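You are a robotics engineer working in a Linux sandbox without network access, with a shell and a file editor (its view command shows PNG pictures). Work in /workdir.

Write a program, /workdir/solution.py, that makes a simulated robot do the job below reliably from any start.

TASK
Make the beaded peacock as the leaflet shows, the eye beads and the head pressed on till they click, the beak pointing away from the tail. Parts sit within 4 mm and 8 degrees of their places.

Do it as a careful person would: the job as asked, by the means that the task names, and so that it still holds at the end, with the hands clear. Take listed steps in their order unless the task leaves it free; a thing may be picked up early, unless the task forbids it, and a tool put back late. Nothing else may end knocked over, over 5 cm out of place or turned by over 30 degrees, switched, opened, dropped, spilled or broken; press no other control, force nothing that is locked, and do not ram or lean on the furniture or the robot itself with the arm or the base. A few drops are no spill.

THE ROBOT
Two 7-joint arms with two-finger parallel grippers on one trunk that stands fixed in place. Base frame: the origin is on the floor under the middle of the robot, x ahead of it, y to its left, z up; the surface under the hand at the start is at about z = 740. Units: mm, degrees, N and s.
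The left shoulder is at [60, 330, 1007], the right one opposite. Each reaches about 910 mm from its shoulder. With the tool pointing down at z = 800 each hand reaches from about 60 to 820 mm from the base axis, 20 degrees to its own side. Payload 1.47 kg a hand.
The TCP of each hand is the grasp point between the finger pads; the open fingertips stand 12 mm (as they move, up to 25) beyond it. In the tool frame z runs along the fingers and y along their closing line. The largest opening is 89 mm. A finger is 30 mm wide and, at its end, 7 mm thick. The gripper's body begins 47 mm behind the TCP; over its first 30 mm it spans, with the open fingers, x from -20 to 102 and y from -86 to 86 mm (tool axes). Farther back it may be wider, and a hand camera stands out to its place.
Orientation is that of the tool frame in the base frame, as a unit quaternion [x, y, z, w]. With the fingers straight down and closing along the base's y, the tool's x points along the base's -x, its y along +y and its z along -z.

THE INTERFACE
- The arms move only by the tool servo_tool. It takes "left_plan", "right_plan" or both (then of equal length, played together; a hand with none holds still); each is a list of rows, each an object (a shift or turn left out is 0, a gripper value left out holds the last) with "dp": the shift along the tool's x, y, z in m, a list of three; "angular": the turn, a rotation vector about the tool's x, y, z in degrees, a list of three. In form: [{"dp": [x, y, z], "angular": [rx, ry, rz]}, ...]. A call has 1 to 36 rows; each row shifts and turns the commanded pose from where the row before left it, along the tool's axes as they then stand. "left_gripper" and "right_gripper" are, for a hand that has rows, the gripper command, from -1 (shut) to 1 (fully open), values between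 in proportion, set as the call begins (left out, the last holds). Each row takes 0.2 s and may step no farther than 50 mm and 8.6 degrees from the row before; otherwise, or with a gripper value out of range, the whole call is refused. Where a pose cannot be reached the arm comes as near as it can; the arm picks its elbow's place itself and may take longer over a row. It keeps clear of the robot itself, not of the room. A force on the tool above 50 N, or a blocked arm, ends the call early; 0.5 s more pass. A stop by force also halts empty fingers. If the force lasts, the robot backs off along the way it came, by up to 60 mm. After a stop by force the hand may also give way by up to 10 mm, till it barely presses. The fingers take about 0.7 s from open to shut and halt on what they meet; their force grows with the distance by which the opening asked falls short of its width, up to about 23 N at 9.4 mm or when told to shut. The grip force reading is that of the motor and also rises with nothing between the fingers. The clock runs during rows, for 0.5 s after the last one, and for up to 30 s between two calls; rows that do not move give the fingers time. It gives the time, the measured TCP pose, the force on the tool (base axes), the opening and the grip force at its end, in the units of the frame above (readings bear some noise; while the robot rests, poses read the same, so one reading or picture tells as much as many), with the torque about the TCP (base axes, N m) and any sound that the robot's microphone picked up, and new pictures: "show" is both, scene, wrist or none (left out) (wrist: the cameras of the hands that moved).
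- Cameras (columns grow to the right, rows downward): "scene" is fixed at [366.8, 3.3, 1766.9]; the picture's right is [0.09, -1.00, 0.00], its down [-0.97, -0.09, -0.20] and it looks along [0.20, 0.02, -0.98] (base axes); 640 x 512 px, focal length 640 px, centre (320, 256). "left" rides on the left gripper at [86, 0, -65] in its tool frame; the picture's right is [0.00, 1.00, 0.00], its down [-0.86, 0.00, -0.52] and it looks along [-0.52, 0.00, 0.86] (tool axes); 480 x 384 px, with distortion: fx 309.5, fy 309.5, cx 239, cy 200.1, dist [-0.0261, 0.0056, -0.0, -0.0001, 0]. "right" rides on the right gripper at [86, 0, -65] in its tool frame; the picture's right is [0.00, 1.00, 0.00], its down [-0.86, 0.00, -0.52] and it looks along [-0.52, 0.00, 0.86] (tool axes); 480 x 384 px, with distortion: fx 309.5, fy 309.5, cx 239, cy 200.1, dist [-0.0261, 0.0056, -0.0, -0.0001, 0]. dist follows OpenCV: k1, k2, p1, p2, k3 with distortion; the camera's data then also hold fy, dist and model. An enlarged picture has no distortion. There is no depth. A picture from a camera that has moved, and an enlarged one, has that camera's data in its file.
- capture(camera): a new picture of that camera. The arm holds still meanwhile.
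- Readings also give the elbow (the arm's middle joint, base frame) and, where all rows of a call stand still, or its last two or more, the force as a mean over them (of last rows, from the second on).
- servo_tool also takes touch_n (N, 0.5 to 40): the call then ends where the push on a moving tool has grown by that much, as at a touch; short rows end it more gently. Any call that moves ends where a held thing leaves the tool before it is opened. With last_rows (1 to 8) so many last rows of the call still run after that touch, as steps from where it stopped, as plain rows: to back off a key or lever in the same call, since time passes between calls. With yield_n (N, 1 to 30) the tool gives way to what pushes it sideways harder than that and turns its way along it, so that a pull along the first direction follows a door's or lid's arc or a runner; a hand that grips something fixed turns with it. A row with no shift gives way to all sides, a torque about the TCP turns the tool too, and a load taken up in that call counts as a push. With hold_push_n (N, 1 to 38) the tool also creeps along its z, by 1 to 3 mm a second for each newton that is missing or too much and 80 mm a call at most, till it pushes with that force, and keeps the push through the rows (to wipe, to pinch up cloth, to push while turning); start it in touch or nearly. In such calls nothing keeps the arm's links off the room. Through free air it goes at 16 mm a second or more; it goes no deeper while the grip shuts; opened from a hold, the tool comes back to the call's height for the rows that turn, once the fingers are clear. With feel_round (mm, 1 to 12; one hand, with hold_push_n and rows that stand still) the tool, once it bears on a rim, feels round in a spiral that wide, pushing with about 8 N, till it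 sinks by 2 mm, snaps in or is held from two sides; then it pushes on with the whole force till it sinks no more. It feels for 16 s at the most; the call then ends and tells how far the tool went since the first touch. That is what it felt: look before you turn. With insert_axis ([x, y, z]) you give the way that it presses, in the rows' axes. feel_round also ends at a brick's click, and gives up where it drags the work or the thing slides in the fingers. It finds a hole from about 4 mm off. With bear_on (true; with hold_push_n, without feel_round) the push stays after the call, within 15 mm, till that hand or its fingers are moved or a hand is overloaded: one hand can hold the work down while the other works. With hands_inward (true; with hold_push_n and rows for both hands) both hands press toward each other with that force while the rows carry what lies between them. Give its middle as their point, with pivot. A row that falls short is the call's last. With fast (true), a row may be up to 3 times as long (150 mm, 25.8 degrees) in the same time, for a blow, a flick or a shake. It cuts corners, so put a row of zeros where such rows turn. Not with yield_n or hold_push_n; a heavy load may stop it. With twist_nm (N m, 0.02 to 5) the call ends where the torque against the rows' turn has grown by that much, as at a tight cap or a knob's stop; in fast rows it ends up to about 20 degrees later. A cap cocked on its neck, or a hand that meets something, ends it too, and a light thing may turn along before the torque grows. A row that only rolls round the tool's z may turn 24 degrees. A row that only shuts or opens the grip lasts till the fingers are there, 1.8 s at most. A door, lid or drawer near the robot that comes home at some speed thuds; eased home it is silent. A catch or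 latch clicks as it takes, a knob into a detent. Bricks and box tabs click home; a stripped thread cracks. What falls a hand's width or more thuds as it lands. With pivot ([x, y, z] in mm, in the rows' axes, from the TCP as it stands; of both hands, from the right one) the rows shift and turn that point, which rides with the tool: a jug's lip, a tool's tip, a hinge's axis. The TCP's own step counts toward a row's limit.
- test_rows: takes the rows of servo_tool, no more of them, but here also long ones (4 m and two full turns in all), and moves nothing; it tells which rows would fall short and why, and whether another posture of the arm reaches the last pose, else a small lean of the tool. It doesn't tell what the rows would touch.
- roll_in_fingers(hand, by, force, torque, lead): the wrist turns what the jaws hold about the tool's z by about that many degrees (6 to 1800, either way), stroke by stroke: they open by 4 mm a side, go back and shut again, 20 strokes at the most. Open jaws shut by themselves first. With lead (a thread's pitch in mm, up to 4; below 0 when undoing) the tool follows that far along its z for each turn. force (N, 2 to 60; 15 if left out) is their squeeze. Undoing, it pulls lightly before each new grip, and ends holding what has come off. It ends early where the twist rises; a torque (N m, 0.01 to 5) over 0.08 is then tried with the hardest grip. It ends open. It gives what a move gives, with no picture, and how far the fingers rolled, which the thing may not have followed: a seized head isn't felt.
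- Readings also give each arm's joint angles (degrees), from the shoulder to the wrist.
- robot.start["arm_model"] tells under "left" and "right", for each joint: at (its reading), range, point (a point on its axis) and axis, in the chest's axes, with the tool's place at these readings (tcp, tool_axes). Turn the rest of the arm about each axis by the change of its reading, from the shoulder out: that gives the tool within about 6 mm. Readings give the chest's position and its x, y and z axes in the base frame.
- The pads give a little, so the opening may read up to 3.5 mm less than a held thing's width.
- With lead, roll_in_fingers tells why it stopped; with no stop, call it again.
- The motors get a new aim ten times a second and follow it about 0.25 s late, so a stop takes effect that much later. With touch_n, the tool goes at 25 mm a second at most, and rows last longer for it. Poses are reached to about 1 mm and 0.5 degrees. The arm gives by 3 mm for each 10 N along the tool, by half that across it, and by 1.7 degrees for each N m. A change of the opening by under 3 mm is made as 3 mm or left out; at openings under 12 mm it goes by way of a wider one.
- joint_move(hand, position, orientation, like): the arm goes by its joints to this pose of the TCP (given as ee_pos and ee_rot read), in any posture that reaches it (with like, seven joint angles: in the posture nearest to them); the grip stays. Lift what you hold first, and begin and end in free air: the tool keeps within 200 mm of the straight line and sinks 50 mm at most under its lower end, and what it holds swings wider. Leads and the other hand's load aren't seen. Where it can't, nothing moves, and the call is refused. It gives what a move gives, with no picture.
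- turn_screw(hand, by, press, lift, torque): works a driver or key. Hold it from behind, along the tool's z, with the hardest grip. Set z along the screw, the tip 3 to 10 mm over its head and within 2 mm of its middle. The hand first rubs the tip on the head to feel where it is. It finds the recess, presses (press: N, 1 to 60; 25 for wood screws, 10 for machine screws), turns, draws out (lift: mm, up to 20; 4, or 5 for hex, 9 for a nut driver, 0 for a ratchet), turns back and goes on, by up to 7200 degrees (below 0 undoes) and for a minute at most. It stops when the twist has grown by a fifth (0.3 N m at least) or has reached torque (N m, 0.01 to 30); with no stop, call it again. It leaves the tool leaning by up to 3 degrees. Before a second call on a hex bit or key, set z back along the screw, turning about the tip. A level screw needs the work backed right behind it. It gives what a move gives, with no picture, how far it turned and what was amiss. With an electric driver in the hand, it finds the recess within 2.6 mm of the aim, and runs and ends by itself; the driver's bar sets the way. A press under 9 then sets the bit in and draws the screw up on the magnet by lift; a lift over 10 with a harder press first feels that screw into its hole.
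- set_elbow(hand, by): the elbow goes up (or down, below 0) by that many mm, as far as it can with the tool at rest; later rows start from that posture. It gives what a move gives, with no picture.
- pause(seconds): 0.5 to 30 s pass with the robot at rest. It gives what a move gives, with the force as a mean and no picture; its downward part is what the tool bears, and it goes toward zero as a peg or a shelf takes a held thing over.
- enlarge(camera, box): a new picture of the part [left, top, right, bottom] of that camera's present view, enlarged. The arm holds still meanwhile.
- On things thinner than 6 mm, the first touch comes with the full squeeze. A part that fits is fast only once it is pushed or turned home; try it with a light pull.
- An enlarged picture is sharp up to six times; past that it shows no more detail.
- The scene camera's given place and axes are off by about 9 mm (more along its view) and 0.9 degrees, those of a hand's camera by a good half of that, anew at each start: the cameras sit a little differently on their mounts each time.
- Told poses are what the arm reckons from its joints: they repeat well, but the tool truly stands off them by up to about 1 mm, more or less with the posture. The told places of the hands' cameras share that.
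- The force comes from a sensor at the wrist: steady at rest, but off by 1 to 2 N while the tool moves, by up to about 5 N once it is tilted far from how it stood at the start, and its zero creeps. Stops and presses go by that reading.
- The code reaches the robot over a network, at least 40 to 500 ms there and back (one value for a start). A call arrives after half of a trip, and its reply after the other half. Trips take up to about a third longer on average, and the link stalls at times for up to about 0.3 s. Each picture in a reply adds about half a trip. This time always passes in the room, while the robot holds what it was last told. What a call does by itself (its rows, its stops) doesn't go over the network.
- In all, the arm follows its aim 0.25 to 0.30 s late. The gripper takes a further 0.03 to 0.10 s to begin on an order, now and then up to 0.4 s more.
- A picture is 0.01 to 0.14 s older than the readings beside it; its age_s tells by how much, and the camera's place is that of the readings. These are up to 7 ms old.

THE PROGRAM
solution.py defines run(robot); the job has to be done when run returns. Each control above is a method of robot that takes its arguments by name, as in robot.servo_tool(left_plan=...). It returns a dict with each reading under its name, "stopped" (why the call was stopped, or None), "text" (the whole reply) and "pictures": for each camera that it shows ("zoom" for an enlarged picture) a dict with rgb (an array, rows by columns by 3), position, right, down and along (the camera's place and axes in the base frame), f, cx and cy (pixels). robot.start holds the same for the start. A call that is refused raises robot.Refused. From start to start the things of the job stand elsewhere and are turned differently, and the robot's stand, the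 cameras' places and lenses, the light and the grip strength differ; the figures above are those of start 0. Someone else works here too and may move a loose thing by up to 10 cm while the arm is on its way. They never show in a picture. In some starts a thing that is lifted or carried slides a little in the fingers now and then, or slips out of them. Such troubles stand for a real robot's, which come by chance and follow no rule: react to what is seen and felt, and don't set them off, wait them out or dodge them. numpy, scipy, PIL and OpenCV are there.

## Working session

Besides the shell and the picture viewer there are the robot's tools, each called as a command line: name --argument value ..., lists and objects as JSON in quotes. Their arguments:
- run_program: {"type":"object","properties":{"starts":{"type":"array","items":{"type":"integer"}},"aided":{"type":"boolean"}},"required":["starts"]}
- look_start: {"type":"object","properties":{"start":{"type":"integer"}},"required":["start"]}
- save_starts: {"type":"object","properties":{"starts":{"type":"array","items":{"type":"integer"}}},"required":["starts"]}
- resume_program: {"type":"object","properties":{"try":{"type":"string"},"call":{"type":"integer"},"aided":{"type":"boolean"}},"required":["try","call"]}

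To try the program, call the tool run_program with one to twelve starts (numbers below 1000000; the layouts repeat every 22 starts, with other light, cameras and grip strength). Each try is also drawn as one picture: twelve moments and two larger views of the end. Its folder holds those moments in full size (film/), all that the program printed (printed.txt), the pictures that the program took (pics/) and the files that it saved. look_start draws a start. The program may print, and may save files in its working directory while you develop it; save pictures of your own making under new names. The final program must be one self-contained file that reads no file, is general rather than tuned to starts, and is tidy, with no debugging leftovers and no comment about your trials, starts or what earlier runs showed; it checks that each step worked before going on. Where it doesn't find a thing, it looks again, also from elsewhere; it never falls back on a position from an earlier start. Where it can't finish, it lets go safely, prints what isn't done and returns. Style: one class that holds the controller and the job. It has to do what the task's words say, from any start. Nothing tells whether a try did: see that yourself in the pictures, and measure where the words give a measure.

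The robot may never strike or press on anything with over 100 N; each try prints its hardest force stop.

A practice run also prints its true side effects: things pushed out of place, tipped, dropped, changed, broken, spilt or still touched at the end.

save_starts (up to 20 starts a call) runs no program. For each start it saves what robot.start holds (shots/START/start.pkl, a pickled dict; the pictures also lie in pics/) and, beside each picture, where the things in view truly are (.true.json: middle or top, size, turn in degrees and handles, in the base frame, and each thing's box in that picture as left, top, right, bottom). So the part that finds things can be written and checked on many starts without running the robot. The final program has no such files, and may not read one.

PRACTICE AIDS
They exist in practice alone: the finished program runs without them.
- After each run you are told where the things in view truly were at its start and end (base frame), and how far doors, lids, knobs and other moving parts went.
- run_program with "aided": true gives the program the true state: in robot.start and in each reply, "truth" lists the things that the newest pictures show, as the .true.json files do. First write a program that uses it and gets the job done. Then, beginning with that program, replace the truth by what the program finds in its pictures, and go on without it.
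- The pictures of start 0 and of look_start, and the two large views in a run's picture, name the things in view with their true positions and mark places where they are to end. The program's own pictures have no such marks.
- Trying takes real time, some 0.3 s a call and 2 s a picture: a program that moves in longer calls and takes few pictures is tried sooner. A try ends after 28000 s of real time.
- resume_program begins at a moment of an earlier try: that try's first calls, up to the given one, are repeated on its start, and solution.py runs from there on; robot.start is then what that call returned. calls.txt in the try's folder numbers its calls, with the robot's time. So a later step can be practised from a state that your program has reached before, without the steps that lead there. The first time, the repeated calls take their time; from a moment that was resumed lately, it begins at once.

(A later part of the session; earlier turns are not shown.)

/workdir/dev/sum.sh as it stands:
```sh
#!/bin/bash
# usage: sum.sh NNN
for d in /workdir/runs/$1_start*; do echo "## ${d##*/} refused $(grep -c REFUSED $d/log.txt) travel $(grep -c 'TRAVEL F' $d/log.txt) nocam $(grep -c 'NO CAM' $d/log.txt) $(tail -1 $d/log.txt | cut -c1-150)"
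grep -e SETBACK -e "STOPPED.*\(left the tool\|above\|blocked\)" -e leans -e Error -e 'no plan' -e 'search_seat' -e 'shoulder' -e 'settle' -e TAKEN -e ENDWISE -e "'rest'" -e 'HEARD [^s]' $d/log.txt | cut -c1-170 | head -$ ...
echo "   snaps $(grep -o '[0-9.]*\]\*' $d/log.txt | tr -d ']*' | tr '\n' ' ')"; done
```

```bash
cd /workdir && cat src/a_base.py src/b_init.py src/g_job.py
```

```text
"""Assembles the beaded peacock. Units are mm, degrees and N, in the robot's base frame."""
from collections import Counter
from itertools import product
from types import SimpleNamespace as Record

import cv2
import numpy as np
from scipy.spatial.transform import Rotation

X, Y, Z = np.eye(3)
HANDS = ("left", "right")
OTHER = {"left": "right", "right": "left"}
TABLE = 740.0

# A part's z runs from its foot, the end that goes on first, to its top. The head's x is its beak.
# Profiles are (height, radius) pairs, each of one convex piece.
SILK = [(-17.3, 5.7), (-12, 7.7), (-7, 8.8), (-2, 9.25), (2, 9.25), (7, 8.8), (12, 7.7), (17.3, 5.7)]
PROFILES = {
    "quill": [[(-24, 5), (-23, 5.8), (-0.5, 5.8), (0.5, 5)], [(0.5, 2), (48, 2), (50, 1)],
              [(-50, 1), (-48, 2), (-24, 2)]],
    "navy": [SILK],
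    "teal": [SILK],
    "eye": [[(-20.5, 7), (-14, 11.6), (-9, 13.2), (-4, 13.6), (0, 13.4), (4, 12.7), (9, 11.2), (14, 8.3),
             (17.5, 6), (20.2, 2)]],
    "body": [[(-21.3, 6), (-19, 10.9), (-16, 13.8), (-12, 16.3), (-7, 18.2), (-2.5, 18.9), (2.5, 18.9),
              (7, 18.2), (12, 16.3), (16, 13.8), (19, 10.9), (21.3, 6)]],
    "head": [[(-25, 8.7), (9, 6.4)]],
}
HEAD_BALL = ((1.9, 0, 15.6), 9.25)
HEAD_BEAK = ((10.9, 0, 14.8), 3.4, (22.8, 0, 12.6))
HEAD_CREST = ((-0.1, 0, 34.75), (-5.8, 0, 32.8), (-10.5, 0, 28.9))
# A lying head rests on its crest or on its beak; these are the beak's angles from straight up.
HEAD_ROLLS = (-116.0, -59.0, 59.0, 116.0)
# A lying eye bead rests level or with its tip down by this slope.
EYE_DIP = 0.3
# An eye bead bears four eyes on green. Their rings are (colour, height of the middle, half height, half angle).
EYE_RINGS = (("gold", -0.4, 13.1, 42.8), ("teal", -2.3, 9.6, 32.1), ("blue", -4.45, 5.8, 19.7))
COLOUR = {"quill": "plume", "navy": "blue", "teal": "teal", "eye": "plume", "body": "blue", "head": "head",
          "plinth": "gold"}
PIECE_COLOURS = {"quill": ["plume", "gold", "gold"], "navy": ["blue"], "teal": ["teal"], "eye": ["vivid"],
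                 "body": ["blue"], "head": ["blue", "blue", "gold", "teal", "teal", "teal"]}
SEED_KINDS = {"green": ("eye", "quill"), "teal": ("teal",), "blue": ("navy", "body", "head")}
NEEDED = {"quill": 5, "navy": 3, "teal": 2, "eye": 5, "body": 1, "head": 1}
FOOT = {kind: min(h for piece in pieces for h, _ in piece) for kind, pieces in PROFILES.items()}
# Where the fingers may close: heights on the part's axis, and depths behind the fingertips.
GRIP_HEIGHTS = {"quill": (26, -12), "navy": (0,), "teal": (0,), "eye": (-3,), "body": (0,), "head": (-8, -4, 0, -15)}
GRIP_DEPTHS = {"quill": (12, 6, 3), "navy": (12, 6.5, 4), "teal": (12, 6.5, 4), "eye": (15, 9, 5),
               "body": (16, 11, 7), "head": (14, 6, 3.5)}
ROLL_STEP = 15
# How to close on a part: which of those depths, how far off the pads' middle, the room to spare, and the cost.
GRIP_STYLES = ((0, 0, 10, 0.0), (1, 0, 10, 0.4), (1, 8, 10, 0.7), (1, -8, 10, 0.7), (1, 0, 5, 1.0),
               (1, 8, 5, 1.4), (1, -8, 5, 1.4), (2, 0, 5, 2.5), (2, 10, 5, 3.0), (2, -10, 5, 3.0))

# The plinth's frame lies on the table under its middle, with y from the post toward the tail.
SLAB = np.array([85.0, 58.0, 24.5])
HUB, HUB_RADIUS, HUB_HALF = np.array([0.0, 26.0, 37.0]), 40.0, 9.0
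HOLE_ANGLES = (-44, -22, 0, 22, 44)
POST, POST_TOP, POST_SEAT = np.array([0.0, -24.0, 0.0]), 89.5, 35.0
# For each kind: how far its seat lies from the hub's centre, its quill's middle or the post's foot on the table,
# how far it slides once it has entered, and the hardest push that it gets but for a click.
SEATS = {"quill": (68.6, 21.4, 12), "navy": (18.3, 49, 8), "teal": (18.3, 49, 8), "eye": (57, 13.5, 8),
         "body": (56.4, 54.5, 8), "head": (103, 11.5, 8)}
CLICKING, CLICK_PUSH = ("eye", "head"), 42
# An eye bead's greatest width, and its width where it tapers so much that a grip there holds under any push.
EYE_WIDTH, SHOULDER = 27.2, 24.5
# How far a part may sit off its place, and an eye bead out of the tail's plane: once the tail is made, and in the end.
TOLERANCE, FINE_LEAN, MOST_LEAN = 4.0, 1.2, 1.7
# A feather is a quill with the beads that it has so far; this is how far each lies along it.
FEATHERS = ("quill navy", "quill teal", "quill navy eye", "quill teal eye")
ALONG = {"quill": 0.0, **{kind: SEATS[kind][0] for kind in ("navy", "teal", "eye")}}
# The leaflet's steps as (kind, hole in the hub); None stands for the post.
STEPS = ([("quill", slot) for slot in (0, 4, 1, 3, 2)] + [("navy", slot) for slot in (0, 4, 2)]
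         + [("teal", slot) for slot in (1, 3)] + [("eye", slot) for slot in (0, 4, 1, 3, 2)]
         + [("body", None), ("head", None)])

# The boards: half their size, where their pegs stand, and the blocks on them.
BOARD_HEIGHT = 9.0
BOARDS = {
    "quill board": Record(half=np.array([83.0, 108.0]), pegs=[(-40, 42.5 * i) for i in range(-2, 3)],
                          blocks=[(np.array([39.0, -100, 0]), np.array([65.0, 100, 27]))], side=(60, 560)),
    "bead board": Record(half=np.array([83.0, 93.0]), blocks=[], side=(-500, 0),
                         pegs=[(51, 60), (51, 0), (51, -60), (-2, 60), (-2, 0), (-54.5, 30)]),
}
LEAFLET_HALF, LEAFLET_LEAN = 207.0, 30.0
LEAFLET_ROOM = np.array([-6, -LEAFLET_HALF - 15, -20]), np.array([250, LEAFLET_HALF + 15, 340])
# The table stands in a corner of the room: where that lies from between the boards, and the nearest that it can be.
CORNER, NEAREST_CORNER = np.array([410.0, -685.0, 0]), np.array([940.0, -520.0, TABLE])
TABLE_TOP = np.array([300.0, -720.0, TABLE - 1]), np.array([1100.0, 620.0, TABLE + 1])

BATCH = 150
PATIENCE = 20
GRIP_TRIES = 3
TALLEST = 112.0
LIFT = 50.0
HOVER = 12.0
EASY_REACH = 750.0
# How far a hemmed-in part is moved at a time; and for a poke, the tool's lean and its bearing from the stroke.
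STROKES = np.array([28.0, 48.0, 70.0])
POKES = [(0.0, 0.0), (70.0, 0.0), *product((30.0, 55.0), (0.0, 45.0, -45.0, 90.0, -90.0))]
OPEN_AIR = 24.0
HAND_BALLS = np.array([[0, 0, -5, 60], [0, -40, -65, 60], [0, 40, -65, 60], [0, 0, -130, 70], [80, 0, -90, 45]], float)

CAMERA_PLACE = np.array([86.0, 0.0, -65.0])
CAMERA_AXES = np.array([[0, -0.8557, -0.5174], [1, 0, 0], [0, -0.5174, 0.8557]])


def unit(v):
    v = np.asarray(v, float)
    return v / np.maximum(np.linalg.norm(v, axis=-1, keepdims=True), 1e-9)


def length(v):
    return np.linalg.norm(v, axis=-1)


def turn(axis, degrees=1.0):
    """The rotation by `degrees` times the length of `axis`; both may be stacks."""
    vector = np.asarray(axis, float) * np.radians(degrees)[..., None]
    return Rotation.from_rotvec(vector.reshape(-1, 3)).as_matrix().reshape(vector.shape + (3,))


def turn_vector(R):
    """The rotation vectors of rotation matrices, in degrees."""
    return np.degrees(Rotation.from_matrix(R.reshape(-1, 3, 3)).as_rotvec()).reshape(R.shape[:-1])


def angle(a, b):
    return np.degrees(np.arccos(np.clip((unit(a) * unit(b)).sum(-1), -1, 1)))


def angle_about(axis, a, b):
    """The signed angle from a to b, seen along a unit axis."""
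    return np.degrees(np.arctan2((np.cross(a, b) * axis).sum(-1),
                                 (a * b).sum(-1) - (a * axis).sum(-1) * (b * axis).sum(-1)))


def frame(z, x=X):
    """Axes with the given z, and with x as near to the given one as it can be."""
    z = unit(z)
    x = np.asarray(x, float) + [1e-5, 2e-5, 3e-5]
    x = unit(x - z * (x * z).sum(-1, keepdims=True))
    return np.stack(np.broadcast_arrays(x, np.cross(z, x), z), -1)


def apply(R, v):
    return (R @ np.asarray(v, float)[..., None])[..., 0]


def batches(stack):
    """Slices that cut a long stack into pieces that take little memory to work on."""
    return [slice(first, first + BATCH) for first in range(0, len(stack), BATCH)]


def ring(centre, axis, radius, count=32):
    t = np.linspace(0, 2 * np.pi, count, endpoint=False)
    return np.asarray(centre, float) + radius * np.c_[np.cos(t), np.sin(t)] @ frame(axis)[:, :2].T


def lathe(profile, count=32):
    return np.vstack([ring(h * Z, Z, r, count) for h, r in profile])


def ball(centre, radius, count=24):
    t = np.linspace(0, np.pi, count // 2 + 1)
    return centre + lathe(zip(radius * np.cos(t), radius * np.sin(t)), count)


def string(start, end, radius, step=4.0):
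    """A row of balls (x, y, z, radius) from start to end."""
    points = np.linspace(start, end, int(length(np.subtract(end, start)) / step) + 2)
    return np.c_[points, np.full(len(points), radius)]


def filling(kind):
    """Balls that fill a part, in its own frame."""
    if kind in FEATHERS:
        return np.vstack([filling(name) + [0, 0, ALONG[name], 0] for name in kind.split()])
    if kind == "quill":
        return np.vstack([string(-48 * Z, 48 * Z, 2, 3), string(-20 * Z, -4 * Z, 6, 3)])
    heights, radii = np.array(PROFILES[kind][0], float).T
    fine = np.linspace(heights[0], heights[-1], 80)
    at = np.arange(heights[0] + 3, heights[-1] - 2, 3.0)
    inner = np.hypot(at[:, None] - fine, np.interp(fine, heights, radii)).min(1)
    ends = np.minimum(at - heights[0], heights[-1] - at) + 1.5
    balls = [np.c_[np.outer(at, Z), np.minimum(inner, ends)]]
    if kind == "head":
        balls += [np.r_[HEAD_BALL], string(HEAD_BEAK[0], HEAD_BEAK[2], 2.2, 3)]
        balls += [string(HEAD_BALL[0], tip, 2) for tip in HEAD_CREST]
    return np.vstack(balls)


FILLING = {kind: filling(kind) for kind in [*PROFILES, *FEATHERS]}
FILLING["plinth body"] = FILLING["body"] + np.r_[POST + SEATS["body"][0] * Z, 0]
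PLINTH_BALLS = np.vstack(
    [np.r_[HUB + turn(Y, float(a)) @ Z * radius + y * Y, 5.2] for radius, step in ((35, 8), (26, 16), (16, 26))
     for a in range(-104, 105, step) for y in (-4.2, 4.2)]
    + [string(POST + 25 * Z, POST + (POST_TOP - 2) * Z, 2, 3), np.r_[POST + 27 * Z, 8]])


def placed(balls, p, R):
    return np.concatenate([p[..., None, :] + balls[:, :3] @ np.swapaxes(R, -1, -2),
                           np.broadcast_to(balls[:, 3:], p.shape[:-1] + (len(balls), 1))], -1)


def fingertip(opening):
    """How far the fingertips stand beyond the TCP."""
    return 25.5 - 13 * (opening / 89) ** 3


def hand_boxes(opening):
    """The gripper as boxes in the tool frame, mirrored in y; indexed by box, low or high, and axis."""
    t, w = fingertip(opening), opening / 2
    boxes = [
        [(-15.5, w, t - 40), (15.5, w + 7, t)],
        [(-9, w + 6, t - 46), (9, w + 13.5, t - 9)],
        [(-15, w + 2, -47), (15, w + 21, t - 39)],
        [(-8, w + 15, -60), (8, w + 37, t - 51)],
        [(-9, 40, -92), (9, 55 + 0.78 * w, -34 - 0.54 * w)],
        [(-29, -54, -85), (29, 54, -44)],
        [(-40, -52, -185), (40, 52, -85)],
        [(-59, -20, -123), (-30, 20, -79)],
        [(70, -16, -102), (113, 16, -61)],
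        [(30, -9, -128), (80, 9, -88)],
    ]
    return np.float32(boxes)


def box_gap(points, low, high):
    """The signed distance of points from a box."""
    x, y, z = (np.maximum(low[i] - points[..., i], points[..., i] - high[i]) for i in range(3))
    outside = np.sqrt(np.maximum(x, 0) ** 2 + np.maximum(y, 0) ** 2 + np.maximum(z, 0) ** 2)
    return outside + np.minimum(np.maximum(np.maximum(x, y), z), 0)


def corners(low, high):
    return np.array([[x, y, z] for x in (low[0], high[0]) for y in (low[1], high[1]) for z in (low[2], high[2])])


def hand_gap(points, opening):
    """The signed distance of points, given in the tool frame, from the gripper."""
    mirrored = np.concatenate([points[..., :1], abs(points[..., 1:2]), points[..., 2:]], -1)
    return np.min([box_gap(mirrored, low, high) for low, high in hand_boxes(opening)], 0)


def pieces_of(kind):
    """The convex pieces of a part, as clouds of surface points."""
    pieces = [lathe(profile, 16 if kind == "quill" else 32) for profile in PROFILES[kind]]
    if kind == "head":
        root, radius, tip = HEAD_BEAK
        along = np.subtract(tip, root)
        pieces += [ball(*HEAD_BALL), np.vstack([ring(root, along, radius, 12), ring(tip, along, 0.4, 12)])]
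        pieces += [ball(centre, 2.0, 12) for centre in HEAD_CREST]
    return pieces


def resting_height(kind, R):
    """The height of a part's middle when it rests on the table, turned by R."""
    return TABLE - (np.vstack(pieces_of(kind)) @ R[2]).min()


def skin_of(kind):
    """Points all over a part."""
    clouds = pieces_of(kind)
    for profile in PROFILES[kind]:
        heights = np.linspace(profile[0][0], profile[-1][0], 50)
        clouds.append(lathe(zip(heights, np.interp(heights, *np.transpose(profile))), 24))
    return np.vstack(clouds)


def grasp_table(kind):
    """All ways to hold a part: the tool's pose (p, R) in the part's frame, the width and a cost.

    Grasps of one family differ only by a turn about the axis of a round part. A bead may also be held
    end to end, which serves to fetch it from where it lies awkwardly."""
    skin, rolls, rows = skin_of(kind), np.arange(0, 360, ROLL_STEP), []
    holds = [(height, slant, 0.0) for height in GRIP_HEIGHTS[kind] for slant in range(-120, 121, 15)]
    holds += [(0, 90, spin) for spin in (90.0, -90.0) if kind not in ("quill", "head")]
    groups = rolls[:, None] if kind == "head" else [rolls]
    for (height, slant, spin), (rank, aside, spare, price), group in product(holds, GRIP_STYLES, groups):
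        R, depth = turn(Z, group) @ turn(Y, 180.0 + slant) @ turn(Z, spin), GRIP_DEPTHS[kind][rank]
        x, y, z = ((skin - height * Z) @ R[0] + aside * X).T
        pad, behind = (abs(x) < 15.5) & (z < depth) & (z > depth - 40), (abs(x) < 16) & (z <= depth - 40)
        width = np.ptp(y[pad])
        if (abs(y[pad].max() + y[pad].min()) > 1 or (kind == "quill" and height > 0 and width > 5)
                or (abs(y[behind]) > width / 2 + 2).any() or (z < depth - 66).any()):
            continue
        p = height * Z - R @ (aside, 0, fingertip(width) - depth)
        cost = price + 0.6 * (abs(slant) > 100) + 0.2 * (abs(slant) < 10) + 1.5 * (height < -10) + 3 * bool(spin)
        values = len(rows), height, width, max(round(width + spare), 13), cost
        rows.append([p, R] + [np.full(len(p), value) for value in values])
    names = "p", "R", "family", "height", "width", "opening", "cost"
    return Record(**{name: np.concatenate(column) for name, column in zip(names, zip(*rows))})


class Peacock:
    """The controller and the job."""

    class Setback(Exception):
        """A step did not work out and has to be tried afresh."""

    def __init__(self, robot):
        self.robot, self.now = robot, robot.start
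        self.arms = {hand: self.read_arm(hand) for hand in HANDS}
        for hand, y in zip(HANDS, (420, -360)):
            p, R = np.array([430.0, y, 1030]), frame(X - 2 * Z, X)
            self.arms[hand].home = Record(p=p, R=R, q=self.inverse(hand, p[None], R[None])[0][0])
        self.aim = {hand: self.pose(hand) for hand in HANDS}
        self.mounts = {hand: (CAMERA_PLACE, CAMERA_AXES) for hand in HANDS}
        self.held = {hand: None for hand in HANDS}
        self.grasps = {kind: grasp_table(kind) for kind in PROFILES}
< truncated lines 311-716 >
..."""
        return (self.force(hand) - course.zero) @ course.axis

    def short_of(self, hand, course):
        """How far the tool still is from the end of a course."""
        return (self.pose(hand)[0] - course.end) @ course.axis

    def creep(self, hand, course, by, **options):
        """Moves the tool up a course. Sideways it gives way to forces, and makes up for the arm's sag
        once the course has a track to keep."""
        aside = 0.17 * (self.force(hand) - course.zero)
        if course.track is not None:
            aside += 0.7 * (course.track - self.pose(hand)[0])
        self.shift(hand, aside + (by - aside @ course.axis) * course.axis, **options)

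    def press(self, hand, course, limit, past=0):
        """Moves the tool down a course till it is `past` its end, pushes with `limit`, or something clicks."""
        for _ in range(36):
            short, push = self.short_of(hand, course), self.push_on(hand, course)
            if "snap" in self.heard or push > limit or short < 0.8 - past:
                break
            course.hardest = max(course.hardest, push)
            self.check_grip(hand)
            if push < 2 and short > 6:
                self.creep(hand, course, -short, step=4, touch_n=4)
            if self.short_of(hand, course) > short - 1:
                self.creep(hand, course, -2.2 if push > 6 else -1.6)

    def ease(self, hand, course):
        """Takes the push off."""
        for _ in range(6):
            if self.push_on(hand, course) > 2:
                self.creep(hand, course, min(0.55 * self.push_on(hand, course), 6))

    def course_to(self, hand, site, above):
        """Brings the held part in line with its site, this far above it, and gives the tool's course from there."""
        p, R = self.seated_tool(hand, site)
        self.steer(hand, p + above * site.axis, R, step=10)
        self.heard = ""
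        return Record(end=p, R=R, axis=site.axis, zero=self.force(hand), track=None, hardest=0)

    def thread(self, hand, site):
        """Slides the held part on till it bears. Where it meets a rim or slides off to one side, it is lifted
        and tried a little to the side. Gives the tool's course toward the seat, or None if it does not enter."""
        course = self.course_to(hand, site, site.slide + 8)
        for aside in [np.zeros(3), *ring(np.zeros(3), site.axis, 2.4, 6)]:
            start = course.end + aside + (site.slide + 4) * site.axis
            self.steer(hand, start, course.R, step=3)
            self.press(hand, course, 4)
            p, short = self.pose(hand)[0], self.short_of(hand, course)
            if short < site.slide - 3.5 and length(np.cross(p - start, site.axis)) < 3.5:
                course.track = p
                return course
            self.ease(hand, course)
            self.shift(hand, (site.slide + 4 - short) * site.axis, step=4)
        return None

    def push_home(self, hand, slot, course):
        """Pushes the held part, which is threaded on, onto its seat. Tells whether it clicked or, if it needs
        no click, whether it bears on something and is so far on that it can be let go."""
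        kind = self.held[hand].kind
        site, clicks = self.site(kind, slot), self.needs_click(kind, slot)
        self.press(hand, course, CLICK_PUSH if clicks else site.limit if self.short_of(hand, course) > 2.5 else 2.5, 6)
        rests = self.push_on(hand, course) > 2 and self.short_of(hand, course) < max(site.slide - 12, 2.5)
        self.ease(hand, course)
        if clicks and "snap" in self.heard:
            self.clicked.add((kind, slot))
        elif clicks and kind == "eye" and course.hardest > 12 and self.held[hand].width > SHOULDER:
            self.grip_shoulder(hand, course)
            return self.push_home(hand, slot, course)
        return (kind, slot) in self.clicked if clicks else rests

    def needs_click(self, kind, slot):
        return kind in CLICKING and (kind, slot) not in self.clicked

    def grip_shoulder(self, hand, course):
        """Grips a threaded eye bead anew where it tapers, so that a hard push cannot slide it up the fingers."""
        part = self.held[hand]
        (offset, axes), skin = part.grip, skin_of("eye")
        for rise in range(40):
            x, y, z = (offset + (skin - rise * Z) @ axes.T).T
            part.width = np.ptp(y[(abs(x) < 15.5) & (abs(fingertip(SHOULDER) - 20 - z) < 20)])
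            if part.width <= SHOULDER:
                break
        self.set_opening(hand, part.opening)
        course.end, part.grip = course.end + rise * course.axis, (offset - rise * axes[:, 2], axes)
        above = (course.track - course.end) @ course.axis
        self.steer(hand, course.track + (1.5 - above) * course.axis, course.R, step=3)
        self.set_opening(hand, 0)

    def straighten(self, hand, slot):
        """Moves a held eye bead so that its quill stands in the middle of its play."""
        self.lean_with(self.feather(slot))
        site = self.site("eye", slot)
        p, R = self.seated_tool(hand, site)
        self.steer(hand, p + (self.pose(hand)[0] - p) @ site.axis * site.axis, R, step=2)

    def find_threaded(self, part, views):
        """Fits a part at its site, seated or hanging above; gives the share of its outline that is confirmed."""
        site, trials = self.site(part.kind, part.slot), []
        pivot = self.plinth.p + self.plinth.R @ (POST if part.slot is None else HUB) + 28 * site.axis
        for above in np.arange(0, site.slide, 8):
            trial = Record(kind=part.kind, p=site.p + above * site.axis, R=frame(site.axis, part.R[:, 0]))
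            self.expect(trial, (0.7, 0.7, 3), (1.5, 1.5, 10), pivot, trial.R)
            self.fit(views, [trial], (5, 3, 1.5, 1), without=[part])
            trials.append(trial)
            if not above and (trial.shown.sum() < 25 or self.agreement(trial) > 0.6):
                break
        vars(part).update(vars(max(trials, key=self.agreement)))
        return self.agreement(part)

    def sits_right(self, part):
        """Whether a part is on its seat, clicked if it clicks, and the head with its beak away from the tail."""
        site = self.site(part.kind, part.slot)
        return ((part.p - site.p) @ site.axis < (4.5 if part.kind == "eye" else 3.5)
                and not self.needs_click(part.kind, part.slot)
                and (part.kind != "head" or angle(part.R[:, 0], site.R[:, 0]) < 6))

    def let_go(self, hand, slot):
        """Releases a part at its place, and checks in new pictures how it sits."""
        if self.held[hand].kind == "eye":
            self.straighten(hand, slot)
        part = self.release(hand, "set")
        part.slot = slot
        self.draw_back(hand)
        part.views = [self.look(side, part.p, 140) for side in HANDS if self.faces(side, part.p)]
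        if part.views and self.find_threaded(part, part.views) < 0.3 and part.shown.sum() >= 25:
            self.lose(part, f"the {part.kind} is not at its place")
        if not self.sits_right(part):
            part.state = "threaded"
            raise self.Setback(f"the {part.kind} does not sit right")
        part.views = []

    def insert(self, hand, slot):
        """Puts the held part in its place; it stays in the hand if it does not go on."""
        part = self.held[hand]
        self.carry(hand, self.site(part.kind, slot))
        self.sight_in(hand, slot)
        site = self.site(part.kind, slot)
        cost, _, turns, _ = self.placings(hand, site)
        if not np.isfinite(cost[length(turn_vector(turns @ self.pose(hand)[1].T)) < 25]).any():
            raise self.Setback(f"the {part.kind} has shifted in the fingers")
        course = self.thread(hand, site)
        home = course and self.push_home(hand, slot, course)
        self.check_grip(hand)
        if not home and not (part.kind == "eye" and part.width <= SHOULDER):
            self.shift(hand, site.way - (self.carried(hand)[0] - site.p) @ site.axis * site.axis, step=8)
            raise self.Setback(f"the {part.kind} did not go on")
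        self.let_go(hand, slot)

    def settle(self, part):
        """Grips a part that is threaded on but does not sit right, and turns and pushes it into its place."""
        plan, site = self.plan([part], part.slot), self.site(part.kind, part.slot)
        if not plan:
            self.lose(part, f"the {part.kind} cannot be gripped where it hangs")
        self.take(plan)
        course = self.course_to(plan.hand, site, (part.p - site.p) @ site.axis)
        course.track = course.end
        self.push_home(plan.hand, part.slot, course)
        self.let_go(plan.hand, part.slot)

    def faces(self, hand, point):
        eye, axes = self.camera(hand, *self.pose(hand))
        return angle(axes[:, 2], point - eye) < 30 and length(point - eye) < 480

    # ---------------------------------------------------------------- righting the tail

    def leaning_feathers(self, limit):
        """Looks the peacock over along the plane of its tail, and gives the feathers whose eye beads stand
        farther out of that plane than `limit`, and so far off their places that it matters."""
        ways = np.outer((1, -1), self.plinth.R[:, 0]) + 2 * Z
        views = self.circle(HANDS, self.plinth.p + self.plinth.R @ HUB + 50 * Z, ways, 260)
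        if not views or not self.place_plinth(views):
            self.lose(None, "the plinth is not where it was")
        self.check_feathers(views)
        if not self.up_to_date:
            raise self.Setback("a feather is gone")
        feathers, stand = [self.feather(slot) for slot in range(len(HOLE_ANGLES))], (self.plinth.p, self.plinth.R)
        self.expect(self.plinth, (1, 1, 0.2), (0.05, 0.05, 0.7))
        riders = [part for feather in feathers for part in feather.riders]
        self.fit(views, [self.plinth, *feathers], (5, 3, 1.5, 1), without=riders)
        self.follow_plinth(*stand)
        for slot, feather in enumerate(feathers):
            self.lean_with(feather)
            seat = self.site("quill", slot)
            offset = feather.riders[-1].p - seat.p
            feather.lean, feather.off = offset @ self.plinth.R[:, 1], length(np.cross(offset, seat.axis))
        return [feather for feather in feathers if abs(feather.lean) > limit and feather.off > TOLERANCE - 1]

    def right_feather(self, feather):
        """Closes the fingers loosely round a leaning feather's eye bead, so that it comes into the tail's plane."""
        across, eye, seen_at = self.plinth.R[:, 1], feather.riders[-1], feather.p
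        downs, goal = turn(across, np.arange(-75, 76, 7.5)) @ -Z, eye.p - feather.lean * across
        R = np.vstack([frame(downs, side * np.cross(across, downs)) for side in (1, -1)])
        offsets = np.vstack([R @ (x, 0, z) for x, z in ((0, -12), (0, -19), (10, -19), (-10, -19))])
        R = np.tile(R, (4, 1, 1))
        ways = Record(p=offsets, R=R, opening=np.full(len(R), EYE_WIDTH + 17))
        costs, angles = zip(*(self.holding_costs(hand, self.obstacles(), ways, goal, np.eye(3), LIFT * Z)
                              for hand in HANDS))
        if not np.isfinite(costs).any():
            return
        k, i = np.unravel_index(np.argmin(costs + length(offsets) / 10), np.shape(costs))
        hand, p = HANDS[k], goal + ways.p[i]
        self.set_opening(hand, ways.opening[i])
        self.reach_for(hand, p + LIFT * Z, R[i], angles[k][i], p)
        self.expect(feather, 2, 0.1)
        self.fit([self.look(hand, eye.p, 120)], [feather], (5, 3, 1.5, 1), without=feather.riders)
        if feather.shown.sum() > 15 and self.agreement(feather) < 0.3:
            self.lose(None, "the peacock is not where it was")
        p = p + (feather.p - seen_at) @ across * across
        self.steer(hand, p + 2 * Z, R[i], step=5, touch_n=3)
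        if length(self.pose(hand)[0] - p) < 4:
            self.steer(hand, p, R[i])
            self.set_opening(hand, EYE_WIDTH + 0.6)
            self.set_opening(hand, ways.opening[i])
        self.shift(hand, LIFT * Z, step=12)

    def right_tail(self, limit):
        """The quills have play in the hub: rights the feathers that lean, and looks again till none does."""
        self.leaning = self.leaning_feathers(limit)
        for _ in range(3):
            if self.leaning:
                for feather in self.leaning:
                    self.right_feather(feather)
                self.leaning = self.leaning_feathers(limit)

    # ---------------------------------------------------------------- the job

    def advance(self, kind, slot):
        """Takes the next move toward one step of the leaflet."""
        for hand, part in self.held.items():
            if part:
                part.tries += 1
                worth_trying = part.tries <= GRIP_TRIES and part.kind == kind
                return self.insert(hand, slot) if worth_trying else self.free_hand(hand)
        if kind == "body" and self.leaning is None:
            return self.right_tail(FINE_LEAN)
        if self.part_at(kind, slot, "threaded"):
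            return self.settle(self.part_at(kind, slot, "threaded"))
        loose = self.loose(kind)
        if not loose:
            self.lose(None, f"no {kind} is to be seen")
        plan = self.plan(loose, slot)
        if not plan:
            return self.comb(loose)
        self.take(plan)
        self.shift(plan.hand, self.lift_of(plan.part), step=12)
        self.check_grip(plan.hand)
        if plan.rest:
            self.put_down(plan.hand, plan.rest)

    def undone(self):
        return [step for step in STEPS if not self.part_at(*step)]

    def build(self):
        """Works through the leaflet's steps in their order, and gives up on one that fails again and again."""
        setbacks = Counter()
        while max(setbacks.values(), default=0) < PATIENCE:
            steps = self.undone()
            try:
                if not self.up_to_date:
                    self.survey()
                elif steps:
                    self.advance(*steps[0])
                else:
                    return self.right_tail(MOST_LEAN)
            except self.Setback as setback:
                print("Trying again:", setback)
                setbacks[len(steps)] += 1

    def finish(self):
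        """Leaves both hands empty and clear, and tells what is not done."""
        for hand in HANDS:
            try:
                if self.held[hand]:
                    self.free_hand(hand)
            except self.Setback:
                pass
        self.clear_hands()
        undone = [kind if slot is None else f"{kind} {slot + 1}" for kind, slot in self.undone()]
        undone += [f"righting feather {feather.riders[0].slot + 1}" for feather in self.leaning or ()
                   if feather.off > TOLERANCE]
        print("Not done: " + ", ".join(undone) if undone else "The peacock is complete.")


def run(robot):
    peacock = Peacock(robot)
    try:
        peacock.build()
    finally:
        peacock.finish()
```

resume_program --try "027_start66" --call 685

```text
start 66: the program ran to its end; ended at 1623 s after 72 calls; force stops 0; side effects: none; picture: runs/028_start66/film.png
truly, at the start (base frame, mm): peacock plinth middle [594.0, -12.0, 785.0], turned 174.0 degrees; quill middle [681.0, 365.0, 799.0], turned 90.0 degrees; quill middle [681.0, 323.0, 799.0], turned 90.0 degrees; large teal silk bead middle [525.0, 296.0, 757.0], turned -87.0 degrees; quill middle [681.0, 281.0, 799.0], turned 90.0 degrees; quill middle [682.0, 239.0, 799.0], turned 90.0 degrees; large teal silk bead middle [534.0, 201.0, 757.0], turned -27.0 degrees; quill middle [682.0, 197.0, 799.0], turned 90.0 degrees; lapis body bead middle [594.0, -360.0, 761.0], turned 177.0 degrees; eye bead middle [743.0, -199.0, 753.0], turned 21.0 degrees; eye bead middle [596.0, -225.0, 762.0], turned 80.0 degrees; eye bead middle [737.0, -234.0, 753.0], turned 55.0 degrees; eye bead middle [668.0, -296.0, 762.0], turned 85.0 degrees; eye bead middle [521.0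, -235.0, 753.0], turned 10.0 degrees; peacock head middle [608.0, -147.0, 760.0], turned 159.0 degrees; polishing cloth middle [580.0, 600.0, 758.0], its own corners [[632.0, 676.0, 741.0], [581.0, 683.0, 748.0], [557.0, 506.0, 741.0], [662.0, 587.0, 753.0]], 29% lying open
truly, at the end (base frame, mm): peacock plinth middle [594.0, -12.0, 785.0], turned 174.0 degrees; quill middle [543.0, -32.0, 826.0], turned 15.0 degrees; large navy silk bead middle [529.0, -30.0, 839.0], turned -93.0 degrees; quill middle [639.0, -43.0, 826.0], turned 73.0 degrees; quill middle [617.0, -40.0, 841.0], turned 81.0 degrees; large navy silk bead middle [653.0, -45.0, 839.0], turned 144.0 degrees; quill middle [564.0, -34.0, 841.0], turned -82.0 degrees; large teal silk bead middle [625.0, -41.0, 858.0], turned -26.0 degrees; quill middle [592.0, -37.0, 846.0], turned 98.0 degrees; large navy silk bead middle [593.0, -37.0, 865.0], turned 82.0 degrees; lapis body bead middle [594.0, -360.0, 761.0], turned 177.0 degrees; eye bead middle [641.0, -41.0, 894.0], turned 160.0 degrees; eye bead middle [594.0, -36.0, 904.0], turned -117.0 degrees; eye bead middle [540.0, -30.0, 895.0], turned 10.0 degrees; eye bead middle [499.0, -25.0, 866.0], turned 32.0 degrees; eye bead middle [680.0, -48.0, 866.0], turned 158.0 degrees
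Not done: body, head
```

```bash
cd /workdir && dev/sum.sh 028 60; cat runs/028_start66/log.txt | head -80
```

```text
## 028_start66 refused 0 travel 0 nocam 0  758  1623 end cpu 32 MB 234 [('body', None), ('head', None)]
 686  1460 == no plan eye 2
 694  1486 SETBACK eye 2 the eye is no longer there
   snaps 14.4 
 686  1460 == no plan eye 2
 686  1460 comb plan eye [695.4, -42.7, 753.5] ('left', 'cost 7.8', 'draw', [14.0, -24.2, 0.0], 'off', [0.7, 37.9, 29.8], 'z', [-0.1, -0.5, -0.9], 'open 0', '') cpu 6
 694  1486 check eye moved [0.1, -0.1, 0.2] agree 0.01 of 97 o001
 694  1486 SETBACK eye 2 the eye is no longer there
 694  1486 survey
 721  1544 feathers 0.54/264 0.71/269 0.61/257 0.47/266 0.67/147
 721  1544 surveyed ([593.9, -12.0, 740.3], 173.9, 'agree 0.91') missing [] [('body', 595, -360, 761), ('eye', 350, -348, 754), ('head', 607, -140, 758)]
 721  1544 == plan eye 2 right cost 5.4 [349.9, -347.7, 753.6] up -0.27 slant 75 h -3 w 27.2 gc 0.7 None cpu 3
 725  1559 check eye moved [0.8, 0.1, 0.1] agree 0.85 of 108 o002
 728  1567 took opening 26.9 of 27.2 grip 24.1
 739  1591 sight grip [0.1, -0.4, 0.8] [7.5, -2.5, -1.3] mouth [0.4, 0.8, -0.1] plinth [0.0, 0.5, -0.0] doubt 0.74 [([35, 36, 48, 35], [61, 57, 57, 56]), ([51, 79, 31, 7], [83, 115, 62, 33]), ([10, 129, 194, 145], [28, 153, 249, 198])] o003
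 743  1598 thread True opening 26.9 [0.8 0.7 16.9] F[0.2 -0.1 0.1] | [0.8 -0.4 2.1] F[-0.2 0.2 3.5] | [0.9 -0.7 1.9] F[-0.4 0.1 5.7]
 747  1602 HEARD snap
 749  1606 push_home True opening 26.9 [1.0 -0.8 1.7] F[-0.5 0.1 8.3] | [1.0 -1.7 1.1] F[-0.4 0.4 10.6] | [1.0 -1.3 0.6] F[-0.4 -0.1 13.2] | [1.1 -0.6 0.0] F[-0.5 0.0 14.4]* | [0.1 -0.2 0.1] F[-0.7 0.5 7.3] | [0.3 0.7 0.6] F[0.5 -1.1 0.9]
 754  1611 confirm [2.1, -2.7, 1.0] tilt 1.9  [52, 61] [71, 104] o004
 758  1623 end cpu 32 MB 234 [('body', None), ('head', None)]
```

View /workdir/runs/028_start66/film.png

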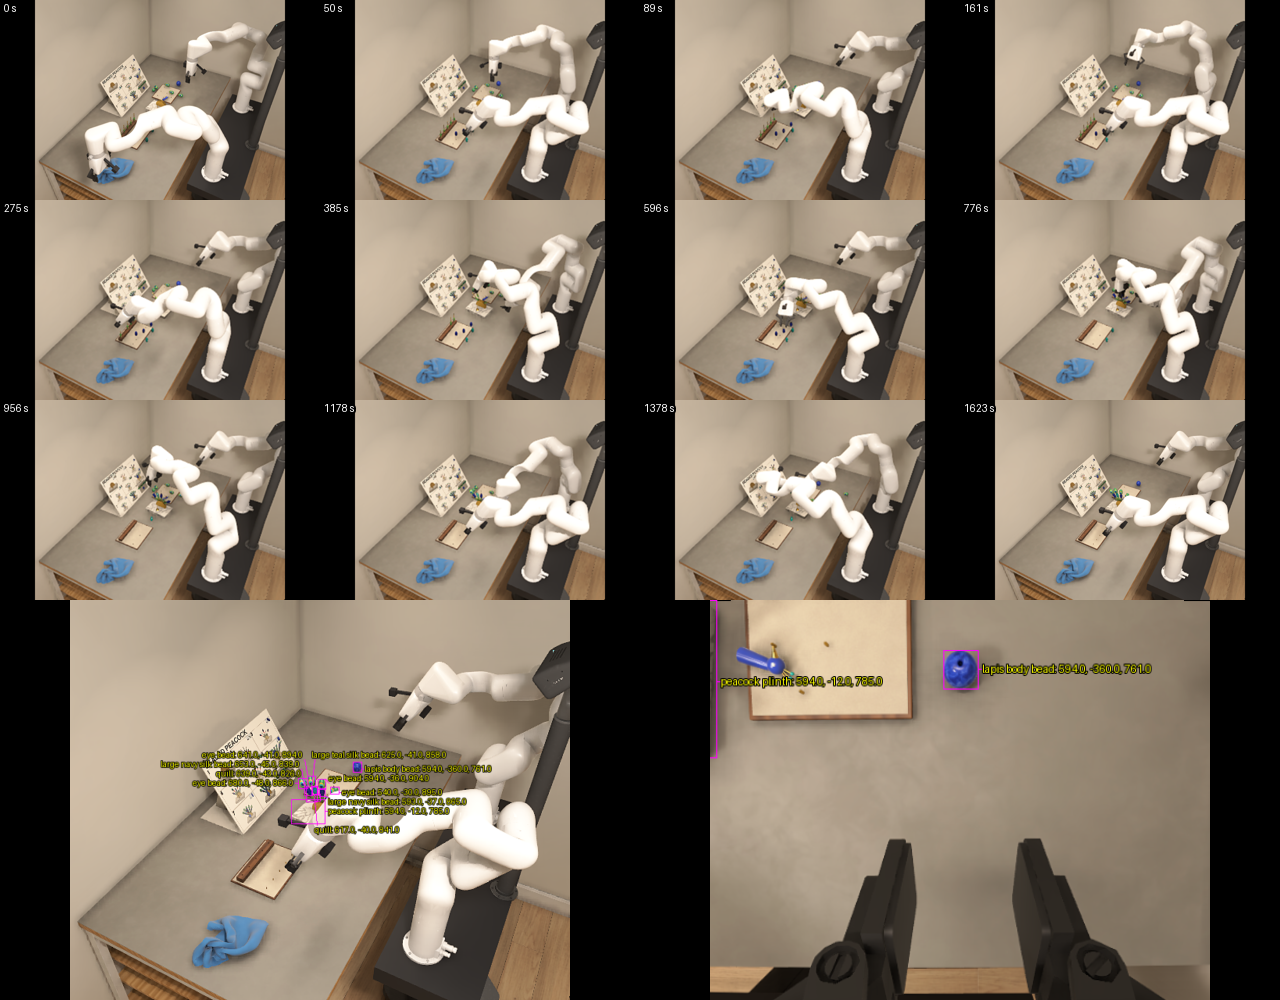

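```bash
cd /workdir && sed -n 60,260p dev/hook.py
```

```text
    log('survey')
    try: go()
    except s.Setback as e: log('SETBACK', e); raise
    finally: log('surveyed', s.plinth and (r1(s.plinth.p), r1(turn_vector(s.plinth.R)[2]), 'agree %.2f' % s.agreement(s.plinth)), 'missing', s.missing(), [(p.kind, *np.round(p.p).astype(int).tolist()) for p in s.parts if p.state == 'loose'])
@wrap('travel')
def _(go, s, hand, p, R, q):
    ok = go()
    if not ok: log('TRAVEL FAILED', hand, r1(p), 'at', r1(s.pose(hand)[0]), 'q', r1(s.joints(hand)), 'want', r1(q), s.now['stopped'])
    return ok
@wrap('bring_camera')
def _(go, s, hand, *a, **k):
    ok = go()
    if not ok: log('NO CAMERA PLACE', hand)
    return ok
@wrap('plan')
def _(go, s, parts, slot):
    t = time.process_time(); p = go(); kind = parts[0].kind
    if p:
        g = s.grasps[kind]; i = p.grasp
        log('== plan', kind, slot, p.hand, 'cost %.1f' % p.cost, r1(p.part.p), 'up %.2f' % p.part.R[2, 2], 'slant %.0f h %.0f w %.1f gc %.1f' % (angle(-g.R[i][:, 2], Z), g.height[i], g.width[i], g.cost[i]), p.rest and ('rest', r1(p.rest.p), 'up %.1f' % p.rest.R[2, 2]), 'cpu %.0f' % (time.process_time() - t))
    else: log('== no plan', kind, slot)
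    return p
@wrap('check_part')
def _(go, s, hand, part):
    p0 = part.p; n = Dev.n
    try: go()
    finally: log('check', part.kind, 'moved', r1(part.p - p0), 'agree %.2f of %d' % (s.agreement(part, -1), part.shown[-1]), dump(s, 'check', part.views[-1:], [part]))
@wrap('take')
def _(go, s, plan):
    go()
    if abs(s.grasps[plan.part.kind].R[plan.grasp, 2, 1]) > 0.9:
        log('ENDWISE'); ENDWISE.remove(plan.part.kind) if plan.part.kind in ENDWISE else 0
    log('took', 'opening %.1f of %.1f' % (s.opening(plan.hand), plan.part.width), 'grip', s.now[plan.hand + '_gripper_force'])
@wrap('sight_in')
def _(go, s, hand, slot):
    part = s.held[hand]; site = s.site(part.kind, slot); g0 = part.grip; pl = s.plinth.p
    if (part.kind, slot) in MOVED: MOVED.remove((part.kind, slot)); s.lose(None, 'forced move')
    if (part.kind, slot) in DUMP:
        DUMP.remove((part.kind, slot)); old = s.placings; s.placings = lambda *a: [np.array([np.inf])]
        try: s.free_hand(hand)
        finally: del s.placings
    try: go()
    finally: log('sight', 'grip', r1(part.grip[0] - g0[0]), r1(turn_vector(part.grip[1] @ g0[1].T)), 'mouth', r1(s.site(part.kind, slot).mouth - site.mouth), 'plinth', r1(s.plinth.p - pl), 'doubt %.2f' % s.doubt(*Dev.things[:2], site), [(t.confirmed.astype(int).tolist(), t.shown.tolist()) for t in Dev.things], dump(s, 'sight', Dev.views, Dev.things))
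def traced(name):
    @wrap(name)
    def _(go, s, hand, site, course=None):
        global CLICK_PUSH
        if course: site = s.site(s.held[hand].kind, site)
        p = course.end if course else s.seated_tool(hand, site)[0]; z = course.zero if course else s.force(hand); rows = []
        Dev.trace = lambda h, r, k: rows.append('%s F%s' % (r1((np.array(r[h + '_ee_pos']) - p) @ site.R), r1((np.array(r[h + '_wrist_force']) - z) @ site.R)) + ('*' if r.get('heard') else ''))
        CLICK_PUSH = 42
        if course and s.undone()[0] in SOFT and s.held[hand].width > SHOULDER: CLICK_PUSH = 6; course.hardest = 13
        ok = None
        try: ok = go(); return ok
        finally: Dev.trace = None; log(name, bool(ok), 'opening', s.opening(hand), ' | '.join(rows[name == 'thread':]).replace(', ', ' '))
for n in ('thread', 'push_home'): traced(n)
@wrap('grip_shoulder')
def _(go, s, hand, course):
    e = course.end; go(); log('shoulder rise %.0f' % length(course.end - e), 'width %.1f' % s.held[hand].width, 'opening', s.opening(hand), 'F', r1(s.force(hand) - course.zero), 'push %.1f' % s.push_on(hand, course))
@wrap('check_feathers')
def _(go, s, views):
    fit = s.fit; out = []
    def spy(v, things, *a, **k): fit(v, things, *a, **k); out.append('%.2f/%d' % (s.agreement(things[0]), things[0].shown.sum()))
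    s.fit = spy
    try: go()
    finally: del s.fit
    if out: log('feathers', *out)
@wrap('search_fingers')
def _(go, s, hand, views):
    keep = Dev.views, Dev.things; t = go(); Dev.views, Dev.things = keep; part = s.held[hand]
    log('search_fingers %.2f against %.2f' % (s.agreement(t), s.agreement(part)), r1((t.p - part.p) @ s.pose(hand)[1]), 'TAKEN' * (s.agreement(t) > s.agreement(part) + 0.08).item()); return t
@wrap('settle')
def _(go, s, part): log('settle', part.kind, part.slot); go()
@wrap('plan_combing')
def _(go, s, part):
    t = time.process_time(); p = go()
    log('comb plan', part.kind, r1(part.p), p and (p.hand, 'cost %.1f' % p.cost, 'draw', r1(p.comb.draw), 'off', r1(p.p - part.p), 'z', r1(p.R[:, 2]), 'open %.0f' % p.comb.opening[0], 'rolls' * p.comb.rolls), 'cpu %.0f' % (time.process_time() - t)); return p
@wrap('search_seat')
def _(go, s, kind, slot):
    n = Dev.calls; go()
    if Dev.calls > n: log('search_seat', kind, slot, s.parts[-1].kind, s.parts[-1].state, '%.2f' % s.agreement(s.parts[-1]))
@wrap('leaning_feathers')
def _(go, s, limit):
    r = go(); fs = Dev.things[1:]
    inp = [((f.riders[-1].p - s.site('quill', k).p) @ s.site('quill', k).R)[1] for k, f in enumerate(fs)]
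    log('leans', r1([f.lean for f in fs]), 'in-plane', r1(inp), 'agree', [round(s.agreement(f), 2).item() for f in Dev.things], r1(s.plinth.p), r1(turn_vector(s.plinth.R)[2]), len(Dev.views), dump(s, 'inspect', Dev.views, [p for p in s.parts if p.state == 'set'])); return r
@wrap('right_feather')
def _(go, s, f):
    p = f.p; rows = []; across = s.plinth.R[:, 1]
    Dev.trace = lambda h, r, k: rows.append('%s y%.1f w%.1f g%.0f' % (h[0], (np.array(r[h + '_ee_pos']) - s.plinth.p) @ across - HUB[1], r[h + '_opening'], r[h + '_gripper_force']))
    try: go()
    finally: Dev.trace = None; log('right', f.riders[0].slot, 'lean %.1f seen %.1f agree %.2f/%d' % (f.lean, (f.p - p) @ across, s.agreement(f), f.shown.sum()), ' | '.join(rows[-5:]), dump(s, 'right', Dev.views, [f]))
@wrap('picking_costs')
def _(go, s, hand, part, among=True):
    c, q = go()
    if part.kind in ENDWISE and not part.rests and part.R[2, 2] < 0.5 and length(part.p[:2] - [450, 0]) > 90:
        e = np.where(abs(s.grasps[part.kind].R[:, 2, 1]) > 0.9, c, np.inf)
        if np.isfinite(e).any(): c = e
    return c, q
@wrap('let_go')
def _(go, s, hand, slot):
    part = s.held[hand]; Dev.views = []
    try: go()
    finally:
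        if part.state != 'held':
            site = s.site(part.kind, slot); log('confirm', r1((part.p - site.p) @ site.R), 'tilt %.1f' % angle(part.R[:, 2], site.R[:, 2]), 'roll %.0f' % angle(part.R[:, 0], site.R[:, 0]) * (part.kind == 'head'), part.confirmed.astype(int).tolist(), part.shown.tolist(), dump(s, 'confirm', Dev.views, [part]))
    if (part.kind, slot) in UNSETTLE:
        UNSETTLE.remove((part.kind, slot)); s.lose(part, 'forced loss')
@wrap('sits_right')
def _(go, s, part):
    if (part.kind, part.slot) in CROOKED: CROOKED.remove((part.kind, part.slot)); return False
    return go()
@wrap('advance')
def _(go, s, kind, slot):
    if STOP_AT and kind == STOP_AT: raise KeyboardInterrupt
    if not any(s.held.values()) and s.up_to_date:
        st = {k: v for k, v in vars(s).items() if k not in ('robot', 'now', 'grasps')}
        st['parts'] = [Record(**{**vars(p), 'views': []}) for p in s.parts]
        pickle.dump(st, open('state%04d.pkl' % Dev.calls, 'wb'))
    try:
        if (kind, slot) in ROLL:
            ROLL.remove((kind, slot)); s.raking_combs = lambda *a: []
            Dev.trace = lambda h, r, k: log(r1(r[h + '_ee_pos']), r1(r[h + '_wrist_force']), r['stopped'])
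            try: s.comb([p for p in s.parts if (p.kind, p.state) == (kind, 'loose')])
            finally: del s.raking_combs; Dev.trace = None
        go()
    except s.Setback as e: log('SETBACK', kind, slot, e); raise
def run(robot):
    if RESUME:
        st = pickle.load(open(RESUME, 'rb')); Dev.calls = int(RESUME[-8:-4])
        s = Peacock.__new__(Peacock); s.leaning = None; s.traps = []; vars(s).update(st); s.robot, s.now = Spy(robot), robot.start; s.aim = {h: s.pose(h) for h in HANDS}; s.grasps = {kind: grasp_table(kind) for kind in PROFILES}
    else: s = Peacock(Spy(robot))
    Dev.s = s
    try: s.build()
    except KeyboardInterrupt: pass
    except Exception: log(traceback.format_exc()); print(traceback.format_exc()[-600:]); return
    s.finish(); log('end', 'cpu %.0f' % time.process_time(), 'MB', resource.getrusage(0).ru_maxrss // 1024, s.undone())
```

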